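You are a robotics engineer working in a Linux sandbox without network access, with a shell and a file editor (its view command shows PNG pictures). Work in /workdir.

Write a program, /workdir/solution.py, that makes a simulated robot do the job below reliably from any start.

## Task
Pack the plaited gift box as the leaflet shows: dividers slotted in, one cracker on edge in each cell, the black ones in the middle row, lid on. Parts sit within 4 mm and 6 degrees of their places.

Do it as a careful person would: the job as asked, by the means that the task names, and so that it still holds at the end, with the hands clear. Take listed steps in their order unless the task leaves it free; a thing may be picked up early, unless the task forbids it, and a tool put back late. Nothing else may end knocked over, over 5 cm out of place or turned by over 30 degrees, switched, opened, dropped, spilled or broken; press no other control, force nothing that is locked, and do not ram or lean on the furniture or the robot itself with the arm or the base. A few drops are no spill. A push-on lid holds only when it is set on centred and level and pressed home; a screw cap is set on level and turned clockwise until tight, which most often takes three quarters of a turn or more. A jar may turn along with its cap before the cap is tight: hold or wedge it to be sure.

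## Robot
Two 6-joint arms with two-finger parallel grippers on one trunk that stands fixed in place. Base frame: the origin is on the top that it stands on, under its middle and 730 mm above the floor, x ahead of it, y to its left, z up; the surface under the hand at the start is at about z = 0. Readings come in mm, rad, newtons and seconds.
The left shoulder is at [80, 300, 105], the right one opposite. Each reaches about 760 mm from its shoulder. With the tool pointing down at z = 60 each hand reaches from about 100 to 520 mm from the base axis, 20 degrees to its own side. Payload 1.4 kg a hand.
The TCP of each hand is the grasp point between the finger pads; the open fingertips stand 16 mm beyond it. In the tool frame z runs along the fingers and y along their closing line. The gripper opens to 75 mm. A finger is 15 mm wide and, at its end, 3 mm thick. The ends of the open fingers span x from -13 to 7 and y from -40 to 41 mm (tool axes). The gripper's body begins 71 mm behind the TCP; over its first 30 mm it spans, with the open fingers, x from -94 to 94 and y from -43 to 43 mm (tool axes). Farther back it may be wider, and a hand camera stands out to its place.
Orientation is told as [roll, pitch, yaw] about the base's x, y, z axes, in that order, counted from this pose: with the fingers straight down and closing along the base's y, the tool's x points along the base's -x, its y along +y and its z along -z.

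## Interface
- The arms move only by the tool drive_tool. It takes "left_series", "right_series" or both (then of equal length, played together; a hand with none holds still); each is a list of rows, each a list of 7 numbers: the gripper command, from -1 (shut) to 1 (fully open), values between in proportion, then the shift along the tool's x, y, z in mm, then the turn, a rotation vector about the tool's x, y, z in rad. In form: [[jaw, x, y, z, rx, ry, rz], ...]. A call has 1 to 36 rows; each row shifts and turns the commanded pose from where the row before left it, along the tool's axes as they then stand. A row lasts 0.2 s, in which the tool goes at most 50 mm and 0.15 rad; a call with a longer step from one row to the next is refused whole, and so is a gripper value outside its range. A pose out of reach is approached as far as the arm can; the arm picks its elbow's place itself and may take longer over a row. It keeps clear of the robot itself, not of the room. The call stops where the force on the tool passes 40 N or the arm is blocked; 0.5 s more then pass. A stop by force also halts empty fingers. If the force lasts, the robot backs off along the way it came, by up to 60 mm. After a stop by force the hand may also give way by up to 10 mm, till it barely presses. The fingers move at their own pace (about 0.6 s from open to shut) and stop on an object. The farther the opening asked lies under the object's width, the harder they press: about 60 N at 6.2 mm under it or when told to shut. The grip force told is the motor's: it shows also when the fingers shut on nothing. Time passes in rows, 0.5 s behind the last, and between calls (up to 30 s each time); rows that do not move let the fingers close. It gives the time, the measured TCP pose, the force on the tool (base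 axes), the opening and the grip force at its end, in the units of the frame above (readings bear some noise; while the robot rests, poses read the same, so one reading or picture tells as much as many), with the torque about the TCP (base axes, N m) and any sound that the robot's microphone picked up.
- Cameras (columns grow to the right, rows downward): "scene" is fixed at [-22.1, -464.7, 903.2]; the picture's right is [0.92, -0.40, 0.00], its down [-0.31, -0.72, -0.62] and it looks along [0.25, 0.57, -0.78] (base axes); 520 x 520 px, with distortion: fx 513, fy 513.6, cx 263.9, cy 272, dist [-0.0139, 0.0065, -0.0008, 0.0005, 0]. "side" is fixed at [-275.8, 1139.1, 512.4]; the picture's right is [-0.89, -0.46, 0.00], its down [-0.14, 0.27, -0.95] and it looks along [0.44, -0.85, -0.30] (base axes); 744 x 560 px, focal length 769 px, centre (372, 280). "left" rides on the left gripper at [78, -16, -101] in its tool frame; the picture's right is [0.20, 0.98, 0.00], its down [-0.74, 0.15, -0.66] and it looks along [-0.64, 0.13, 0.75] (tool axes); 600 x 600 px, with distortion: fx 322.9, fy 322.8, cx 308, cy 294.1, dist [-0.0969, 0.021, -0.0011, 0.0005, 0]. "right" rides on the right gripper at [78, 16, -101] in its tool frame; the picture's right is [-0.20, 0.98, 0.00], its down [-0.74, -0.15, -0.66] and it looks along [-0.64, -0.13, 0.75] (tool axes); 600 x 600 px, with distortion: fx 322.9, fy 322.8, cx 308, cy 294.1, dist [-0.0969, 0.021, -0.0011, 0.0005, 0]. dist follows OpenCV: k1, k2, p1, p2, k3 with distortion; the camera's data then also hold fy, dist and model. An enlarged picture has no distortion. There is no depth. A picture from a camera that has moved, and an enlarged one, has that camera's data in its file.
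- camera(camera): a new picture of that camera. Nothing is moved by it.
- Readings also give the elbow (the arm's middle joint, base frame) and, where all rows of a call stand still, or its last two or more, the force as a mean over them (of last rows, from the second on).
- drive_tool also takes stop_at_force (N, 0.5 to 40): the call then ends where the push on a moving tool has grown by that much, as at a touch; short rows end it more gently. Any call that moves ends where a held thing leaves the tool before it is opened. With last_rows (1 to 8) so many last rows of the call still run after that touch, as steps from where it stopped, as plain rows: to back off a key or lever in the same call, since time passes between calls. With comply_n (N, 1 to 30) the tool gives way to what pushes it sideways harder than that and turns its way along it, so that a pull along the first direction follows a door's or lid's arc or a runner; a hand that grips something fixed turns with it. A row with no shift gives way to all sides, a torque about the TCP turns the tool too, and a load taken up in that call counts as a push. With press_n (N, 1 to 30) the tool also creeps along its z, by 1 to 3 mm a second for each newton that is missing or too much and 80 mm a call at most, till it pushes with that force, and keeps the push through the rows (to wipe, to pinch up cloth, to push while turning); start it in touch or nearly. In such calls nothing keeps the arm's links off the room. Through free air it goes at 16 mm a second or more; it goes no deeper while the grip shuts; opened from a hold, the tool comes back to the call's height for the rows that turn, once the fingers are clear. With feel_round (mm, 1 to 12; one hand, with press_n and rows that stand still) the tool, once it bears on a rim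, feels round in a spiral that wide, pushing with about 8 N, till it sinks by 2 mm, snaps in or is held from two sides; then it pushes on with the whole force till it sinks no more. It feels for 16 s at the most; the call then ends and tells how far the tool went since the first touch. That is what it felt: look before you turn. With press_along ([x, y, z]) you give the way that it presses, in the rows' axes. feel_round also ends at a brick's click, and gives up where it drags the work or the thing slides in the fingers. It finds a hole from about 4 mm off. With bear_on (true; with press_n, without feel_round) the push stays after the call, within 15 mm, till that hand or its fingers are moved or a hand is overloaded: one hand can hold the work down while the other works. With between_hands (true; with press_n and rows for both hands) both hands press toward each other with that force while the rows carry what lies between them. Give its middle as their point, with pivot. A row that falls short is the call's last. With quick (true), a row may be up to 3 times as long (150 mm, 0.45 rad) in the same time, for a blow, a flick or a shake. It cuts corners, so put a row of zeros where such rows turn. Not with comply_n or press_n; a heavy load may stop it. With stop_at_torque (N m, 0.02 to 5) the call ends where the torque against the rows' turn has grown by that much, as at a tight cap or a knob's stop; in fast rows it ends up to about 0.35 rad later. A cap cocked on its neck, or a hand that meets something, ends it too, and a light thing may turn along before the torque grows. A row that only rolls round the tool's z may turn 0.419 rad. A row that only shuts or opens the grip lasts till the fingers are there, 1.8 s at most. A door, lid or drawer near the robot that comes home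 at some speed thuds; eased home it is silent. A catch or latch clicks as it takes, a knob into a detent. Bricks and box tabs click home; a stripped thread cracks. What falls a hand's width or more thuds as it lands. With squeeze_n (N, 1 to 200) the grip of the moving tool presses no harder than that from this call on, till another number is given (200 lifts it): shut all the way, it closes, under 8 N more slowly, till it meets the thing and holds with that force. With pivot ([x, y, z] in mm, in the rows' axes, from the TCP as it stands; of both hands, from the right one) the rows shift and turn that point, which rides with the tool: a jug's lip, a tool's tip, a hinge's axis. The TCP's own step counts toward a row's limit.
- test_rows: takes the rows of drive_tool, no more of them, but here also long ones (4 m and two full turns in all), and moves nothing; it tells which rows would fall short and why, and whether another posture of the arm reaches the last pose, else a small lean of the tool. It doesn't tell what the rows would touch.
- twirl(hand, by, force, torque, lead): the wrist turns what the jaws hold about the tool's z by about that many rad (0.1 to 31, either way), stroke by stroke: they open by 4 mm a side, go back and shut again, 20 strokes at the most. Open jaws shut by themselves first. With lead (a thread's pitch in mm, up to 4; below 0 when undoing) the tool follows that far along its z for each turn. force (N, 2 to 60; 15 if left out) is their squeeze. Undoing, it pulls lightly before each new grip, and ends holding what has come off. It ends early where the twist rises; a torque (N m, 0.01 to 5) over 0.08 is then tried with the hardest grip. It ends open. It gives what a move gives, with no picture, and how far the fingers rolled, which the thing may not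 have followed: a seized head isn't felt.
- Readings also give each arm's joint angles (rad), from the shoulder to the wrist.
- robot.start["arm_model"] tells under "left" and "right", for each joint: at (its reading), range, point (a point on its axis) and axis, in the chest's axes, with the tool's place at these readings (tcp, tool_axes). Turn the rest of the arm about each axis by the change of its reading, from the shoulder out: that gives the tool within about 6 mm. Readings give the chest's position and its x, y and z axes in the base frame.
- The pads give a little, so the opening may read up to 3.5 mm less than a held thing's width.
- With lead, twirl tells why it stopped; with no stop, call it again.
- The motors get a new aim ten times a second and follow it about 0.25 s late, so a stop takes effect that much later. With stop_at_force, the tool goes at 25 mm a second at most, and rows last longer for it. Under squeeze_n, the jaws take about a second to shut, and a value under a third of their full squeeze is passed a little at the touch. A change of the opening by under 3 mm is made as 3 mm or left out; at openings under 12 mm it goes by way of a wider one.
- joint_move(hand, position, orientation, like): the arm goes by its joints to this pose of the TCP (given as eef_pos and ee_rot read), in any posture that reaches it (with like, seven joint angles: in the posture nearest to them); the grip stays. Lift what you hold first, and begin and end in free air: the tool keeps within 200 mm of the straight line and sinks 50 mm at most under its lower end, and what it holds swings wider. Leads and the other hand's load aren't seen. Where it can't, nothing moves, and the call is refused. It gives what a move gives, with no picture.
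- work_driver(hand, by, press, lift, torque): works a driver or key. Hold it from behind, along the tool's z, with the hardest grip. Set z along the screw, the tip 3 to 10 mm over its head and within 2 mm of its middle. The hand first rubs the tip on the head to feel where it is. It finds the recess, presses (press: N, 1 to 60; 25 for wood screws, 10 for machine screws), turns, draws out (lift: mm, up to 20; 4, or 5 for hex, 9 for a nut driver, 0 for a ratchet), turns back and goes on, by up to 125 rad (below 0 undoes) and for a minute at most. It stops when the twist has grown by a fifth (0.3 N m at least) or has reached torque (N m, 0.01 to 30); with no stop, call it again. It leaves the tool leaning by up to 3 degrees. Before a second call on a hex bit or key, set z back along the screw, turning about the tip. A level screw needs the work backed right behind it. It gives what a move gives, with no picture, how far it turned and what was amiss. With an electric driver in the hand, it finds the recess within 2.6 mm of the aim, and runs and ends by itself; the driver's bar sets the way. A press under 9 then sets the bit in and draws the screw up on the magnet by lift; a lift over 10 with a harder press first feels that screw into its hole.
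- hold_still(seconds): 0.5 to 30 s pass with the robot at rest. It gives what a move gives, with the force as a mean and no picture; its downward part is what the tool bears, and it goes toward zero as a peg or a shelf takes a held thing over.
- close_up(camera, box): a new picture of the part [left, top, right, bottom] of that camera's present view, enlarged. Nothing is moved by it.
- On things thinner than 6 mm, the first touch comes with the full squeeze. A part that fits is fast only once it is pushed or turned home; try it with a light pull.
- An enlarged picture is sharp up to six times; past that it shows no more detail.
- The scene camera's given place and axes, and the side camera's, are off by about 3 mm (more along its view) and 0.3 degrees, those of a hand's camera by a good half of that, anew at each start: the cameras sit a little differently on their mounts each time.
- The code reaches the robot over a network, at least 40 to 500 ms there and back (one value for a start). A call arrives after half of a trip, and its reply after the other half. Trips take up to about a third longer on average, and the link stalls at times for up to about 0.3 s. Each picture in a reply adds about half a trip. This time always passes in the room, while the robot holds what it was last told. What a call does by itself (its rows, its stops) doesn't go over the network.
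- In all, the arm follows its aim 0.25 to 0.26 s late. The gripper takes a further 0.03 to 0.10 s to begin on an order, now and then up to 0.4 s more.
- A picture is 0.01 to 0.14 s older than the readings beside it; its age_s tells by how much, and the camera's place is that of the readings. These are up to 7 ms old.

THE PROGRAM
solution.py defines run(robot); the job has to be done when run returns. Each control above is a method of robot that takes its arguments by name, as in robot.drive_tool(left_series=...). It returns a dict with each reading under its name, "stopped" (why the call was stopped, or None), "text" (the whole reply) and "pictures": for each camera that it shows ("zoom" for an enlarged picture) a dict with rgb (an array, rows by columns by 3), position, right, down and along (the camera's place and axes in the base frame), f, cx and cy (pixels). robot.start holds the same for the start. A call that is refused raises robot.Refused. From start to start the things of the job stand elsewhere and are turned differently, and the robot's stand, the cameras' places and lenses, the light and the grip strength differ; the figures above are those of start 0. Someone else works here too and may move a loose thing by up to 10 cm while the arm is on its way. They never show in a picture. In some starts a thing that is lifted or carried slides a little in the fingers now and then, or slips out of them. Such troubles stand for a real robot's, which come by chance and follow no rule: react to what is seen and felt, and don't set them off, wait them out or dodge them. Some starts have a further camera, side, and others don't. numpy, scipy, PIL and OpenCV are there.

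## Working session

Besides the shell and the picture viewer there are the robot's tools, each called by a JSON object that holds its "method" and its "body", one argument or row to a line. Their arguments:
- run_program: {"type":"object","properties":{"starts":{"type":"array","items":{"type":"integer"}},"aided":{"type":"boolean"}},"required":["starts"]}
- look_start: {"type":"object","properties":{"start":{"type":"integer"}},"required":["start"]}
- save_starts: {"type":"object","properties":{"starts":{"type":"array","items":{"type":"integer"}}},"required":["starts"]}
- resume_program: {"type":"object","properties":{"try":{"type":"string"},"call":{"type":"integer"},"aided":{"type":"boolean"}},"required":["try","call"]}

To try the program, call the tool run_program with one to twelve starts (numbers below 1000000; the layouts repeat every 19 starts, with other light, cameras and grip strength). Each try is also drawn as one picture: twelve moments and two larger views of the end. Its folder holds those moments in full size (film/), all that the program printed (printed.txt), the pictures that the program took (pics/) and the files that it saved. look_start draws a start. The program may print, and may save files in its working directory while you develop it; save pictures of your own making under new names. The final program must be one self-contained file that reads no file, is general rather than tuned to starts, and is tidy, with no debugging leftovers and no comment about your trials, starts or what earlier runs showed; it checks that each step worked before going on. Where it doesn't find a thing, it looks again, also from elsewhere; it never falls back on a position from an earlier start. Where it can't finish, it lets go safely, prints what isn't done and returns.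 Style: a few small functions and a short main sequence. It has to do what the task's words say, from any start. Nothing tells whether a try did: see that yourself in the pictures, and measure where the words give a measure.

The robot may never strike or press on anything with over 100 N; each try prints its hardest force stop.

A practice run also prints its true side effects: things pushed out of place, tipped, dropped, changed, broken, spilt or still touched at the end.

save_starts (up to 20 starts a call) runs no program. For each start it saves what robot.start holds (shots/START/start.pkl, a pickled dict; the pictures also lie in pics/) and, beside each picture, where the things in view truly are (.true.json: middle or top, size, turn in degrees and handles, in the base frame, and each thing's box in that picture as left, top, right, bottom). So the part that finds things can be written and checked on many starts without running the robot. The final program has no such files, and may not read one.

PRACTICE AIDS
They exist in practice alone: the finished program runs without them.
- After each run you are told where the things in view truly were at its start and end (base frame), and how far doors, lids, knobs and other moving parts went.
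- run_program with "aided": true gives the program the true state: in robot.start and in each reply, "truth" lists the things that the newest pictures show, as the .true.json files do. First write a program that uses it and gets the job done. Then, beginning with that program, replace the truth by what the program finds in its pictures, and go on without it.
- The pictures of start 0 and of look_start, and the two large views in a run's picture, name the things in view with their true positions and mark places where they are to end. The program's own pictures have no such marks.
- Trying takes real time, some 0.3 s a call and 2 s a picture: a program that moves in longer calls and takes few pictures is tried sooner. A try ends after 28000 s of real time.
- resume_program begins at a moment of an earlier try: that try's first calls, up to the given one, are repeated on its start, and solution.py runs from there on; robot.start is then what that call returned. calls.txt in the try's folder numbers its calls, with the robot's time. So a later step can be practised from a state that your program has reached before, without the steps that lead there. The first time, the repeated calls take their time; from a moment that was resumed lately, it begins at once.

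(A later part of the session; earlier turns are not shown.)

```bash
cd /workdir/dev; cat build.sh; cat p1_geom.py p2_models.py p3_vision.py
```

```text
#!/bin/bash
cd /workdir/dev
if [ "$1" = clean ]; then cat p1_geom.py p2_models.py p3_vision.py p4_arm.py p5_plan.py p6_job.py | grep -v '^ *note(\|^ *scene_shot(' > ../solution.py
else cat p1_geom.py p2_models.py p3_vision.py p4_arm.py p5_plan.py dbg.py p6_job.py > ../solution.py; fi
python3 -m py_compile ../solution.py; wc -l ../solution.py
"""Packs the plaited gift box: long dividers, short divider, black, yellow and pink crackers, lid.

Every thing has a small model of coloured convex parts. The scene camera finds the things; the hand
camera fits the same models before each grip and while a part is lowered, because the arm's own
readings are too rough for the slots. Lengths are in mm, angles in rad, poses are 4 x 4 matrices.
"""
import collections
import itertools

import cv2
import numpy as np
from scipy.ndimage import gaussian_filter1d
from scipy.spatial import ConvexHull
from scipy.spatial.transform import Rotation

inv = np.linalg.inv
norm = np.linalg.norm


class Trouble(Exception):
    """A step did not work out."""


# ---------------------------------------------------------------- poses

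def frame(shift=(0, 0, 0), turn=(0, 0, 0)):
    pose = np.eye(4)
    pose[:3, :3] = cv2.Rodrigues(np.array(turn, float))[0]
    pose[:3, 3] = shift
    return pose


def upright(shift, yaw):
    return frame(shift, (0, 0, yaw))


def above(pose, height):
    return frame((0, 0, height)) @ pose


def turn_of(pose):
    return Rotation.from_matrix(pose[:3, :3]).as_rotvec()


def yaw_of(pose):
    return np.arctan2(pose[1, 0], pose[0, 0])


def levelled(pose, height=0.0):
    return upright((*pose[:2, 3], height), yaw_of(pose))


def mapped(pose, points):
    return np.asarray(points, float) @ pose[:3, :3].T + pose[:3, 3]


def gap(pose, other, points):
    """How far these points of a thing at pose lie from those at the other pose, at most."""
    return norm(mapped(pose, points) - mapped(other, points), axis=1).max()


HALF_TURN = upright((0, 0, 0), np.pi)
DOWN = frame(turn=(0, np.pi, 0))


# ---------------------------------------------------------------- models of the things

# Colours are log(red / green), log(green / blue) and a quarter of log(green).
COLOUR = {name: np.array(value) for name, value in dict(
    table=(0.25, 0.22, 1.12), straw=(0.14, 0.42, 1.28), red=(0.85, 0.20, 1.02), cream=(0.05, 0.11, 1.30),
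    brown=(0.42, 0.45, 1.18), oak=(0.30, 0.36, 1.13), black=(0.35, 0.03, 0.95), yellow=(0.15, 0.55, 1.30),
    pink=(0.50, 0.12, 1.25), grey=(0.02, 0.0, 1.03), shade=(0.30, 0.30, 0.85)).items()}


class Shape:
    """Convex parts with their colours, and points along their edges and round their red tiles."""

    def __init__(self, parts, tiles=()):
        self.corners = np.vstack([corners for corners, _ in parts])
        self.parts, edges = [], []
        for corners, colour in parts:
            hull = ConvexHull(corners)
            planes = hull.equations.round(5) + 0.0
            self.parts.append((np.unique(planes, axis=0).astype(np.float32), COLOUR[colour]))
            edges += [(*corners[np.intersect1d(hull.simplices[i], hull.simplices[j])], np.zeros(3))
                      for i, row in enumerate(hull.neighbors) for j in row
                      if j > i and planes[i, :3] @ planes[j, :3] < 0.99]
        edges += [(tile[i - 1], tile[i], (tile[i - 2] - tile[i - 1]) / 2) for tile in tiles for i in range(4)]
        marks = []
        for a, b, inward in edges:
            count = max(3, int(norm(b - a) / 3))
            marks += [(a + (b - a) * (i + 0.5) / count, (b - a) / norm(b - a), inward) for i in range(count)]
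        self.points, self.tangents, self.inward = np.array(marks).transpose(1, 0, 2)


class Thing:
    """A thing at its present pose. Its holder is what it stands in, or the thing itself."""

    def __init__(self, name, shape, pose):
        self.name, self.shape, self.pose, self.holder = name, shape, pose, self

    def corners(self):
        return mapped(self.pose, self.shape.corners)


def cuboid(x, y, z):
    return np.array(list(itertools.product(x, y, z)), float)


def slab(a, b, z):
    return cuboid((-a, a), (-b, b), z)


def walls(a, b, thick, z):
    return [wall for s in (-1, 1) for wall in (cuboid((-a, a), (s * b, s * (b - thick)), z),
                                               cuboid((s * a, s * (a - thick)), (-b, b), z))]


def plate(outline, half=1.5):
    return np.array([(x, y, z) for x, z in outline for y in (-half, half)], float)


def painted(colour, solids):
    return [(solid, colour) for solid in solids]


def red_tiles(corner, across, up, columns, rows, phase=1):
    """The whole red tiles of a twill panel: the third strip from each side; on walls only the level ones."""
    spans = [(i, j, 2, 1) for j in (2, rows - 3) for i in range(columns - 1) if (i - j) % 4 == phase]
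    if rows > 8:
        spans = [span for span in spans if 2 < span[0] < columns - 4]
        spans += [(i, j, 1, 2) for i in (2, columns - 3) for j in range(3, rows - 4) if (i - j + 1) % 4 == phase]
    steps = np.array([np.divide(across, columns), np.divide(up, rows)])
    return [corner + np.array([(i, j), (i + w, j), (i + w, j + h), (i, j + h)]) @ steps for i, j, w, h in spans]


def wall_tiles(a, b, thick, z, columns, inside=False):
    """Red tiles on the outer or the inner faces of four walls."""
    x, y, up = (thick - a, thick - b, z[1] - z[0]) if inside else (a, b, z[1] - z[0])
    return [tile for s in (-1, 1) for tile in
            red_tiles((-a * s, -y * s, z[0]), (2 * a * s, 0, 0), (0, 0, up), columns[0], 8)
            + red_tiles((-x * s, (b - thick) * s, z[0]), (0, 2 * (thick - b) * s, 0), (0, 0, up), columns[1], 8)]


FLOOR, LEDGE, RIM, RADIUS = 9.5, 40.5, 58.0, 33.5
BOX = Shape(painted('straw', walls(83, 55, 4, (6, RIM)) + walls(88, 60, 5, (LEDGE - 5, LEDGE))
                    + [slab(82, 54, (6, FLOOR))]) + painted('oak', [slab(104.5, 78, (0, 6))]),
            red_tiles((-83, -55, FLOOR), (166, 0, 0), (0, 110, 0), 28, 18, phase=3)
            + wall_tiles(83, 55, 4, (6, RIM), (28, 17)) + wall_tiles(83, 55, 4, (6, RIM), (28, 17), inside=True))
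LID = Shape(painted('straw', [slab(87, 59, (0, 46.5)), slab(38.5, 8, (59, 71))]
                    + [cuboid((22 * s, 34 * s), (-6, 6), (46.5, 59)) for s in (-1, 1)]),
            red_tiles((-87, -59, 46.5), (174, 0, 0), (0, 118, 0), 29, 20) + wall_tiles(87, 59, 3, (0, 44.5), (29, 19)))
LONG = Shape(painted('cream', [plate([(2, 0), (75, 0), (78, 3), (78, 41), (75, 44), (5, 44), (2, 40)]) * (s, 1, 1)
                               for s in (-1, 1)] + [slab(2, 1.5, (0, 22))]))
SHORT = Shape(painted('brown', [plate([(-50, 22), (50, 22), (50, 41), (47, 44), (-47, 44), (-50, 41)]),
                                slab(15.5, 1.5, (0, 22))]
                      + [plate([(19.5, 0), (47, 0), (50, 3), (50, 22), (19.5, 22)]) * (s, 1, 1) for s in (-1, 1)]))
BLOCK = Shape(painted('oak', [cuboid((-50, 50), y, (0, 17)) * (1, s, 1) for y in ((2, 36), (40, 55.5)) for s in (-1, 1)])
              + painted('shade', [slab(49, 2, (0, 15)) + (0, y, 0) for y in (-38, 0, 38)]))
STAND = Shape(painted('straw', walls(40, 71.5, 3.5, (0, 34)) + [slab(39, 70, (0, 5))]
                      + [slab(39, 1.5, (0, 34)) + (0, y, 0) for y in (-42, -14, 14, 42)]))
CIRCLE = [(32 * np.cos(a), 32 * np.sin(a)) for a in np.arange(0.5, 12) * np.pi / 6]
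CRACKER = {colour: Shape([(plate(CIRCLE, 10.5), colour)]) for colour in ('black', 'yellow', 'pink')}



# What is sought on the table: how many of it, and the ways in which it may be filled.
SOUGHT = {
    'block': (1, [[('block', BLOCK, 0, 0), ('short', SHORT, -38, 5), ('long', LONG, 0, 5), ('long', LONG, 38, 5)]]),
    'stand': (2, [[('stand', STAND, 0, 0)] + [(colour, CRACKER[colour], y, 5 + RADIUS) for colour, y in zip(CRACKER, places)]
                  for places in ((-56, 0, 56), (0, 56, -56), (-56, 56, 0))]),
    'box': (1, [[('box', BOX, 0, 0)]]),
    'lid': (1, [[('lid', LID, 0, 0)]])}

# The leaflet's steps: a part's name and its place in the box, whose y points away from the robot.
STEPS = ([('long', frame((0, y, FLOOR))) for y in (17.5, -17.5)] + [('short', upright((0, 0, FLOOR), np.pi / 2))]
         + [(colour, frame((x, y, FLOOR + RADIUS))) for colour, y in (('black', 0), ('yellow', 35), ('pink', -35))
            for x in (-40.25, 40.25)] + [('lid', frame((0, 0, LEDGE)))])

# How a part is handled: where the fingertips go (x, z), their greatest tilt, its width, the opening beyond its width
# to let go, and the height over its place at which it begins to enter.
Handling = collections.namedtuple('Handling', 'tips tilt width slack entry nudge')
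HANDLING = {'long': Handling((-8, 27), 0.5, 3, 10, 49, (1, 0)), 'short': Handling((0, 33), 0.35, 3, 10, 48, (1, 0)),
            'lid': Handling((0, 55), 0.6, 16, 14, 18, (-1, -1)),
            **dict.fromkeys(CRACKER, Handling((0, 16), 0.6, 23, 4, 44, (0, 0)))}


# ---------------------------------------------------------------- seeing

def camera_pose(picture):
    pose = frame(picture['position'])
    pose[:3, :3] = Rotation.from_matrix(np.c_[picture['right'], picture['down'], picture['along']]).as_matrix()
    return pose


class View:
    """A picture in the colours of COLOUR, its camera, and a mask of what the robot hides."""

    def __init__(self, picture):
        self.pose = camera_pose(picture)
        self.lens = np.array([[picture['f'], 0, picture['cx'] - 0.5],
                              [0, picture.get('fy', picture['f']), picture['cy'] - 0.5], [0, 0, 1]])
        logs = np.log(cv2.GaussianBlur(picture['rgb'].astype(np.float32), (0, 0), 0.7) + 6)
        self.colours = logs @ np.float32([[1, 0, 0], [-1, 1, 0.25], [0, -1, 0]])
        self.clear = np.ones(logs.shape[:2], np.uint8)

    def pixels(self, points):
        seen = (points - self.pose[:3, 3]) @ (self.pose[:3, :3] @ self.lens.T)
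        return seen[..., :2] / np.maximum(seen[..., 2:], 1.0)

    def rays(self, pixels):
        return np.c_[pixels, np.ones(len(pixels))] @ inv(self.lens).T @ self.pose[:3, :3].T

    def hide(self, solids):
        for corners in solids:
            cv2.fillConvexPoly(self.clear, cv2.convexHull(self.pixels(corners).clip(-9e3, 9e3).astype(np.int32)), 0)

    def shows(self, pixels):
        return pick(self.clear, pixels, cv2.INTER_NEAREST, cv2.BORDER_CONSTANT) > 0


def pick(image, pixels, blend=cv2.INTER_LINEAR, border=cv2.BORDER_REPLICATE):
    grid = pixels.astype(np.float32).reshape(len(pixels), -1, 2)
    return cv2.remap(image, grid, None, blend, borderMode=border).reshape(pixels.shape[:-1] + image.shape[2:])


def cast(view, things, pixels):
    """Depth and colour that the models give at these pixels."""
    rays = view.rays(pixels)
    depth = np.full(len(rays), np.inf, np.float32)
    colour = np.tile(COLOUR['table'], (len(rays), 1))
    for thing in things:
        axes = thing.pose[:3, :3]
        eye, local = (view.pose[:3, 3] - thing.pose[:3, 3]) @ axes, (rays @ axes).T.astype(np.float32)
        for planes, paint in thing.shape.parts:
            slope = planes[:, :3] @ local + np.float32(1e-9)
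            cross = -(planes[:, :3] @ eye + planes[:, 3]).astype(np.float32)[:, None] / slope
            entries = np.where(slope < 0, cross, 0)
            entry = entries.max(0)
            hit = np.flatnonzero((entry > 0) & (entry < np.where(slope > 0, cross, np.inf).min(0)) & (entry < depth))
            depth[hit], colour[hit] = entry[hit], paint
            colour[hit, 2] += 0.1 * (planes[entries[:, hit].argmax(0), :3] @ axes[2] - 1)
    return depth, colour


def visible_edges(view, group, others):
    """Edge points of the group that should show: place, pixel, tangent, normal and the colour step across."""
    points = np.vstack([mapped(thing.pose, thing.shape.points) for thing in group])
    tangents = np.vstack([thing.shape.tangents @ thing.pose[:3, :3].T for thing in group])
    inward = np.vstack([thing.shape.inward @ thing.pose[:3, :3].T for thing in group])
    pixels, things = view.pixels(points), [*group, *others]
    keep = view.shows(pixels)
    keep[keep] = cast(view, things, pixels[keep])[0] > (points[keep] - view.pose[:3, 3]) @ view.pose[:3, 2] - 1
    points, pixels, inward = points[keep], pixels[keep], inward[keep]
    along = view.pixels(points + tangents[keep]) - pixels
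    normal = along[:, ::-1] * (1, -1) / (norm(along, axis=1, keepdims=True) + 1e-9)
    step = cast(view, things, pixels + 1.2 * normal)[1] - cast(view, things, pixels - 1.2 * normal)[1]
    side = ((view.pixels(points + inward) - pixels) * normal).sum(1, keepdims=True)
    step = np.where(inward.any(1, keepdims=True), np.sign(side) * (abs(side) > 1) * (COLOUR['red'] - COLOUR['straw']), step)
    keep = norm(step, axis=1) > 0.05
    return points[keep], pixels[keep], along[keep], normal[keep], step[keep]


def edge_profiles(view, pixels, along, normal, step, reach):
    """Across each edge point: offsets, the size of the expected colour step there, and how like it that is."""
    offsets = np.arange(-reach - 1, reach + 1.1, 0.5)
    line = pixels[:, None] + normal[:, None] * offsets[:, None]
    colours = sum(pick(view.colours, line + shift * along[:, None]) for shift in (-0.7, 0, 0.7)) / 3
    change, size = colours[:, 4:] - colours[:, :-4], norm(step, axis=1, keepdims=True)
    strength = np.einsum('nkc,nc->nk', change, step / size).clip(0)
    likeness = np.tanh(2 * strength / np.maximum(size, 0.15)) * strength ** 2 / ((change ** 2).sum(2) + 1e-5)
    return offsets[2:-2], strength, likeness * view.shows(line[:, 2:-2])


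def search_edges(offsets, likeness, gain, done, blurs):
    """The best of many small pose changes, each drawn toward the edges near it."""
    rows, squares = np.arange(len(gain)), np.einsum('ni,nj->nij', gain, gain).reshape(-1, 36)
    trials = np.random.default_rng(0).normal(size=(2000, 6)) * 0.8
    for blur, count in zip(blurs, (50, 20, 8)):
        mass = gaussian_filter1d(likeness, 2 * blur, axis=1, mode='constant') + 1e-6
        middle = gaussian_filter1d(likeness * offsets, 2 * blur, axis=1, mode='constant') / mass
        for _ in range(12):
            index = np.rint((trials @ gain.T - offsets[0]) * 2).astype(int).clip(0, len(offsets) - 1)
            index = index[np.argsort(-mass[rows, index].sum(1))[:count]]
            weight, hold = mass[rows, index] / mass[rows, index].mean(1, keepdims=True), 4 * blur ** 2
            trials = np.linalg.solve((weight @ squares).reshape(-1, 6, 6) + hold * np.eye(6),
                                     ((weight * middle[rows, index]) @ gain - hold * done)[..., None])[..., 0]
    return trials[0]


def settle_edges(offsets, strength, likeness, gain, done):
    """The pose change that lays the edge points on the nearest peaks, by robust least squares."""
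    before, here, after = strength[:, :-2], strength[:, 1:-1], strength[:, 2:]
    peak = (here >= after) & (here > before)
    places = offsets[1:-1] + 0.25 * peak * (after - before) / np.maximum(2 * here - after - before, 1e-6)
    change, rows = np.zeros(6), np.arange(len(gain))
    for width in np.repeat(np.geomspace(offsets[-1] / 2, 0.7, 4), 3):
        weights = (likeness[:, 1:-1] * peak / (1 + ((places - (gain @ change)[:, None]) / width) ** 2)) ** 2
        best = weights.argmax(1)
        weighted = gain * weights[rows, best, None]
        change = np.linalg.solve(weighted.T @ gain + np.eye(6), places[rows, best] @ weighted - done)
    return change


def moved(group, motion):
    return [Thing(thing.name, thing.shape, motion @ thing.pose) for thing in group]


def fit(view, group, others, pivot, spread, tries=1, blur=1.5):
    """Lays the group's edges on the picture. Returns the motion that does so and a score from 0 to 1.

    spread is how far the group may be off, as shifts and turns along the axes of pivot.
    """
    def motion(amount):
        return pivot @ frame(*(amount * spread).reshape(2, 3)) @ inv(pivot)

    def refine(done):
        for stage in range(4):
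            now = motion(done)
            points, pixels, along, normal, step = visible_edges(view, moved(group, now), others)
            if len(points) < 12:
                return 0.0, done
            gain = np.array([((view.pixels(mapped(motion(done + nudge) @ inv(now), points)) - pixels) * normal).sum(1)
                             for nudge in 0.01 * np.eye(6)]).T / 0.01
            reach = round(np.clip(2.5 * np.percentile(norm(gain, axis=1), 80), 6, 90) if stage == 0 else blur * (5 - stage))
            offsets, strength, likeness = edge_profiles(view, pixels, along, normal, step, reach)
            weight = np.minimum(norm(step, axis=1, keepdims=True) / 0.25, 1)
            likeness = likeness * weight
            change = (search_edges(offsets, likeness, gain, done, blur * np.array([3.3, 2, 1])) if stage == 0
                      else settle_edges(offsets, strength, likeness, gain, done))
            done = done + change
        return (likeness * (abs(offsets - (gain @ change)[:, None]) <= blur / 2)).max(1).sum() / weight.sum(), done

    starts = np.random.default_rng(1).normal(size=(tries, 6)) * 0.7 * np.sign(np.arange(tries))[:, None]
    score, done = max(map(refine, starts), key=lambda result: result[0] - 0.001 * result[1] @ result[1])
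    return motion(done), score


def resemblance(view, soft, group, others=(), shifts=np.zeros((1, 3))):
    """For each shift of the group, how like its colours the softened picture is there, from -1 to 1."""
    outline = view.pixels(np.vstack([thing.corners() for thing in group]))
    middle, half = (outline.max(0) + outline.min(0)) / 2, np.ptp(outline, axis=0) * 0.55
    pixels = middle + half * ((np.arange(220)[:, None] * (0.7549, 0.5698) + 0.5) % 1 * 2 - 1)
    rays, eye = view.rays(pixels), view.pose[:3, 3]
    depth, colour = cast(view, [*group, *others], pixels)
    points = eye + rays * np.minimum(depth, eye[2] / np.maximum(-rays[:, 2], 0.1))[:, None]
    spots = view.pixels(points + shifts[:, None])
    shown = view.shows(spots)[..., None].astype(np.float32)
    seen, model = (shown * (values - (shown * values).sum(1, keepdims=True) / (shown.sum(1, keepdims=True) + 1e-3))
                   for values in (pick(soft, spots), colour.astype(np.float32)))
    return 2 * (seen * model).sum((1, 2)) / ((seen ** 2 + model ** 2 + 0.05 * (1 - shown)).sum((1, 2)) + 1e-3)


def scan(view, group, centres, others=()):
    """Seeks an upright group within 100 mm of the centres. Returns its likeliest places as (score, group)."""
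    distance = norm(np.mean(centres, axis=0) - view.pose[:3, 3])
    soft = cv2.GaussianBlur(view.colours, (0, 0), 3.5 * view.lens[0, 0] / distance)
    shifts, guesses, tried, found = cuboid(np.arange(-96, 97, 12), np.arange(-96, 97, 12), [0]), [], [], []
    for centre, yaw in itertools.product(centres, np.arange(24) * np.pi / 12):
        pose = upright(centre, yaw)
        scores = resemblance(view, soft, moved(group, pose @ inv(group[0].pose)), shifts=shifts)
        guesses.append((scores.max(), frame(shifts[scores.argmax()]) @ pose))
    for _, pose in sorted(guesses, key=lambda guess: -guess[0]):
        if len(tried) < 16 and all(norm((pose - other)[:2] * (60, 60, 0, 1)) > 35 for other in tried):
            tried.append(pose)
            guess = moved(group, pose @ inv(group[0].pose))
            motion, score = fit(view, guess, others, pose, np.array([8, 8, 1, 0.004, 0.004, 0.14]), tries=2)
            guess = moved(guess, levelled(motion @ pose) @ inv(pose))
            found.append((score + resemblance(view, soft, guess, others)[0] / 4, guess))
    return found
```

```bash
cd /workdir/dev; cat p4_arm.py p5_plan.py
```

```text
# ---------------------------------------------------------------- arms

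JOINT_RANGE = np.array([(-2.5, -1.53, 0.3, -1.53, 0.04, -2.05), (2.5, 2.05, 3.05, 1.53, 3.10, 2.05)])
UPPER_ARM, FOREARM, ELBOW_BEND, WRIST, TOOL_REACH = 264.0, 252.3, 1.811, 74.0, np.array([-44, 0, -166.3])
FINGER_CUTS = [cuboid((-7.6, 4.9), (0.4, 3.2), [16]), cuboid((-31.3, 4.9), (1.7, 8), [-10.7]),
               cuboid((-52.9, 5.4), (2.8, 17.6), [-35]), cuboid((-90, 10), (0, 28), [-62])]
PALM = cuboid((-100, 16), (-62, 62), (-130, -60))
HAND_POINTS = np.vstack([cuboid((-95, 12), (-45, 0, 45), (-65, -110)), cuboid((45, 90), [0], [-105]), [(0, 0, 0)]])
FINGERTIPS = cuboid((-8, 5), (-20, 20), [16])
POSTS = np.array([(60, 300), (60, -300), (0, 0)])
TRAVEL_HEIGHT = 95
FOLDED, STRETCHED = (-0.4, 2.0, 0.4, np.pi / 2, 0), (0.7, 1.0, 0.3, np.pi / 2, 0)


class Arm:
    """One arm. Its poses are true ones: the readings plus the error that its camera last measured."""

    def __init__(self, robot, side):
        self.robot, self.side, self.base = robot, side, np.array([60, 300 if side == 'left' else -300, 105.0])
        self.read(robot.start)
        self.mount = self.given_mount = inv(self.reading) @ camera_pose(robot.start['pictures'][side])
        self.error, self.jaw, self.parked, self.hold, self.mount_errors = np.eye(4), 1.0, False, None, []

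    def read(self, reply):
        turn = Rotation.from_euler('xyz', reply[self.side + '_ee_rot']).as_rotvec()
        self.reading = frame(reply[self.side + '_eef_pos'], turn) @ DOWN
        self.opening, self.squeeze = reply[self.side + '_opening'], reply[self.side + '_grasp_force']
        note(self, reply=reply)

    def corrected(self, pose, error):
        return frame(pose[:3, 3]) @ error @ frame(-pose[:3, 3]) @ pose

    def pose(self):
        return self.corrected(self.reading, self.error)

    def to_reading(self, pose):
        return self.corrected(pose, frame(-self.error[:3, 3], -turn_of(self.error)))

    def correct(self, motion):
        """Takes note that the hand truly is at motion @ pose."""
        true, read = motion @ self.pose(), self.reading
        self.error = frame(true[:3, 3] - read[:3, 3], turn_of(true @ inv(read)))

    def holds(self, width):
        return -4 < self.opening - width < 5 and self.opening > 0.8

    def links(self, q):
        """Poses of the shoulder, elbow, wrist and tool at these joint angles."""
        shoulder = upright(self.base, q[0]) @ frame((20, 0, 0), (0, q[1], 0))
        elbow = shoulder @ frame((0, 0, UPPER_ARM), (0, q[2] - ELBOW_BEND, 0))
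        wrist = elbow @ frame((FOREARM, 0, 0), (0, q[3] + ELBOW_BEND - np.pi, 0))
        roll = wrist @ frame((0, 0, -WRIST), (q[4] - np.pi / 2, 0, 0)) @ upright((0, 0, 0), q[5])
        return shoulder, elbow, wrist, roll @ frame(TOOL_REACH) @ DOWN

    def joints(self, reading):
        """Joint angles for a reading; beyond its reach the elbow comes out straight, outside its range."""
        centre = mapped(reading, TOOL_REACH) - self.base
        swivel = np.arctan2(centre[1], centre[0])
        axes = upright((0, 0, 0), -swivel) @ reading @ DOWN
        pitch = np.arctan2(axes[0, 2], axes[2, 2])
        out, up = norm(centre[:2]) - 20 + WRIST * np.sin(pitch), centre[2] + WRIST * np.cos(pitch)
        span = np.hypot(out, up)
        a, b = (np.arccos(np.clip((p * p + span * span - r * r) / (2 * p * span), -1, 1))
                for p, r in ((UPPER_ARM, FOREARM), (FOREARM, UPPER_ARM)))
        shoulder, elbow = np.arctan2(out, up) - a, a + b + ELBOW_BEND - np.pi / 2
        return np.array([swivel, shoulder, elbow, pitch + np.pi - shoulder - elbow,
                         np.arccos(np.clip(axes[1, 2], -1, 1)), np.arctan2(axes[1, 0], axes[1, 1])])

    def margin(self, pose):
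        """How far the joints stay from their ends at this pose, and the hand from the shoulders and the mast."""
        q = self.joints(self.to_reading(pose))
        distance = norm(mapped(pose, HAND_POINTS)[:, None, :2] - POSTS, axis=2).min()
        return min((q - JOINT_RANGE[0]).min(), (JOINT_RANGE[1] - q).min(), (distance - 50) / 150)

    def aloft(self, pose, load):
        """The pose with its load at travel height, leant outward as far as the wrist needs for that."""
        x, y = pose[:2, 3] - self.base[:2]
        poses = [self.corrected(pose, frame(turn=np.array([y, -x, 0]) * lean / np.hypot(x, y))) for lean in np.arange(0, 0.8, 0.05)]
        poses = [above(leant, max(0, TRAVEL_HEIGHT - mapped(leant, load)[:, 2].min())) for leant in poses]
        return max(poses, key=lambda high: min(self.margin(high), 0.06))

    def fingers(self):
        return [(np.vstack(cuts) + (0, self.opening / 2, 0)) * (1, side, 1)
                for cuts in zip(FINGER_CUTS, FINGER_CUTS[1:]) for side in (-1, 1)]

    def hand_solids(self):
        return [mapped(self.pose(), solid + grown) for solid in (*self.fingers(), PALM) for grown in ((1, -1.5, 1), (1, 1.5, 1))]

    def arm_solids(self):
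        spots = [self.base - (0, 0, 70)] + [link[:3, 3] for link in self.links(self.joints(self.reading))]
        spots[-1] = mapped(self.reading, (-44, 0, -90))
        cube = slab(36, 36, (-36, 36))
        return [np.vstack([a + cube, b + cube]) for a, b in zip(spots, spots[1:])] + self.hand_solids()

    def drive(self, rows, **options):
        """Plays rows of shifts and turns; tells whether they ran through."""
        rows = [[self.jaw, *map(float, row)] for row in rows]
        for first in range(0, len(rows), 36):
            reply = self.robot.drive_tool(**{self.side + '_series': rows[first:first + 36]}, **options)
            self.read(reply)
            if reply['stopped']:
                return False
        return True

    def follow(self, readings, stride, **options):
        rows, last = [], self.reading
        for reading in readings:
            change, last = inv(last) @ reading, reading
            shift, turn = change[:3, 3], turn_of(change)
            count = int(max(norm(shift) / stride, norm(turn) / 0.13)) + 1
            rows += [np.r_[shift @ frame(turn=turn * i / count)[:3, :3], turn] / count for i in range(count)]
        return self.drive(rows, **options)

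    def line(self, pose, stride=12, **options):
        return self.follow([self.to_reading(pose)], stride, **options)

    def shift(self, way, stride=4):
        """Moves the hand's aim by this much, wherever the hand has got to."""
        return self.line(frame(way) @ self.pose(), stride)

    def press(self, force, seconds, **options):
        """Creeps straight down till the hand bears on something with this force."""
        return self.drive(np.zeros((round(5 * seconds), 6)), press_n=force, press_along=list(-self.pose()[2, :3]), **options)

    def arc(self, *postures):
        """Readings along the way through these postures, with all joints turning evenly."""
        return [self.links(start + (end - start) * share)[-1] for start, end in zip(postures, postures[1:])
                for share in np.linspace(0, 1, int(abs(end - start).max() / 0.09) + 2)[1:]]

    def travel(self, pose, load=FINGERTIPS):
        """Goes up and, clear of all things, to a place over this pose."""
        high = self.to_reading(self.aloft(self.pose(), load))
        start, end = self.joints(high), self.joints(self.to_reading(self.aloft(pose, load)))
        stops = [np.r_[start[0], FOLDED], np.r_[end[0], FOLDED]] if self.parked else []
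        self.parked = False
        return self.follow([high, *self.arc(start, *stops, end)], 40)

    def park(self, swivel=1.4, posture=FOLDED):
        """Folds the arm and turns it outward."""
        high = self.reading if self.parked else self.to_reading(self.aloft(self.pose(), FINGERTIPS))
        start, swivel = self.joints(high), swivel * np.sign(self.base[1])
        self.follow([high, *self.arc(start, np.r_[start[0], FOLDED], np.r_[swivel, FOLDED], np.r_[swivel, posture])], 45)
        self.parked = True

    def set_jaws(self, width):
        self.jaw = float(np.clip(width / 37.5 - 1, -1, 1))
        self.drive(np.zeros((1, 6)))

    def pinch(self, width):
        """Shuts lightly on a brittle thing: the fingers go by whole millimetres, and each adds about 5 N."""
        for depth in (0.35, 0.85, 1.35):
            self.set_jaws(width + 4)
            self.set_jaws(self.opening - np.ceil(self.opening - width + depth) + 0.35)
            if self.squeeze > 1.2:
                return

    def look(self, points=None):
        """A view from the hand camera, enlarged round the given points."""
        box = (0, 0, 600, 600)
        if points is not None:
            lens = self.robot.start['pictures'][self.side]
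            seen = mapped(inv(self.pose() @ self.mount), points)
            pixels = (seen[:, :2] / np.maximum(seen[:, 2:], 1) * lens['f'] + (lens['cx'], lens['cy'])).clip(0, 600)
            half = np.clip(np.ptp(pixels, axis=0).max() / 2 + 20, 100, 300)
            middle = ((pixels.min(0) + pixels.max(0)) / 2).clip(half, 600 - half)
            box = (*(middle - half), *(middle + half))
        view = View(self.robot.close_up(camera=self.side, box=[int(edge) for edge in box])['pictures']['zoom'])
        self.reading = view.pose @ inv(self.given_mount)
        if self.hold is None:
            self.find_fingers(view)
        view.pose = self.pose() @ self.mount
        view.hide(self.hand_solids())
        return view

    def find_fingers(self, view):
        """Learns from the empty fingers in the view how the camera truly sits on the hand."""
        view.pose, fingers = self.given_mount, Thing('fingers', Shape(painted('grey', self.fingers()[:4])), np.eye(4))
        motion, score = fit(view, [fingers], [], np.eye(4), np.array([2, 2, 2, 0.002, 0.002, 0.002]), tries=3, blur=2.5)
        if score > 0.05:
            self.mount_errors.append(motion[:3, 3])
            self.mount = frame(-np.median(self.mount_errors, axis=0)) @ self.given_mount




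# ---------------------------------------------------------------- the job

ROUGH, FINE = np.array([8, 8, 8, 0.04, 0.04, 0.04]), np.array([3, 3, 3, 0.015, 0.015, 0.015])
IN_HOLDER = np.array([2.5, 0.7, 0.2, 0.01, 0.002, 0.005])
IN_HAND = np.array([2, 0.8, 2, 0.002, 0.02, 0.002])
LEAST_SCORE = {'box': 0.2, 'lid': 0.3, 'block': 0.24, 'stand': 0.2}


def corners(group):
    return np.vstack([thing.corners() for thing in group])


def plan(arms, part, goal):
    """The arm, the hand's pose on the part and the part's way round in its place that leave the most room."""
    handling, choices = HANDLING[part.name], []
    for arm, side, way, tilt in itertools.product(arms, (np.eye(4), HALF_TURN), (np.eye(4), HALF_TURN),
                                                  np.arange(-0.1, handling.tilt + 0.01, 0.05)):
        grip = side @ frame((handling.tips[0], 0, handling.tips[1]), (0, -tilt, 0)) @ DOWN @ frame((1.5, 0, -16))
        poses = (part.pose, above(part.pose, 33), goal @ way, above(goal @ way, handling.entry + 20))
        room = min(arm.margin(pose @ grip) for pose in poses)
        choices.append((10 * min(room, 0.15) + room / 2 - abs(tilt - 0.2) - 0.1 * arm.parked, room, arm, grip, goal @ way))
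    _, room, *choice = max(choices, key=lambda choice: choice[0])
    if room < -0.03:
        raise Trouble('it is out of reach')
    return choice


def lookout(arm, box):
    """A pose on the arm's own side of the box from which its camera sees the box between the open fingers."""
    poses = [upright(box.pose[:3, 3], turn - np.sign(arm.base[1]) * np.pi / 2) @ frame((-240, 0, height), (0, -0.7, 0)) @ DOWN
             for turn in (0, -0.3, 0.3, -0.6, 0.6) for height in (170, 140)]
    return max(poses, key=lambda pose: min(arm.margin(pose), 0.1))


def whole_view(robot, arms, camera):
    """A fixed camera's view, put together from its four enlarged quarters."""
    rows, columns = (size // 2 for size in robot.start['pictures'][camera]['rgb'].shape[:2])
    quarters = [[robot.close_up(camera=camera, box=[x, y, x + columns, y + rows])['pictures']['zoom']
                 for x in (0, columns)] for y in (0, rows)]
    view = View({**quarters[0][0], 'rgb': np.vstack([np.hstack([part['rgb'] for part in row]) for row in quarters])})
    view.hide([solid for arm in arms for solid in arm.arm_solids()])
    return view


def outlooks(robot, arms):
    """Views of the table, one after the other, from ever other places."""
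    for arm in arms:
        arm.park(2.4, STRETCHED)
    yield whole_view(robot, arms, 'scene')
    if 'side' in robot.start['pictures']:
        yield whole_view(robot, arms, 'side')
    for arm in arms:
        for turn in (-np.pi / 2, np.pi / 2):
            arm.travel(upright((300, arm.base[1], 210), turn) @ frame(turn=(0, -0.4, 0)) @ DOWN)
            yield arm.look()
        arm.park()
```

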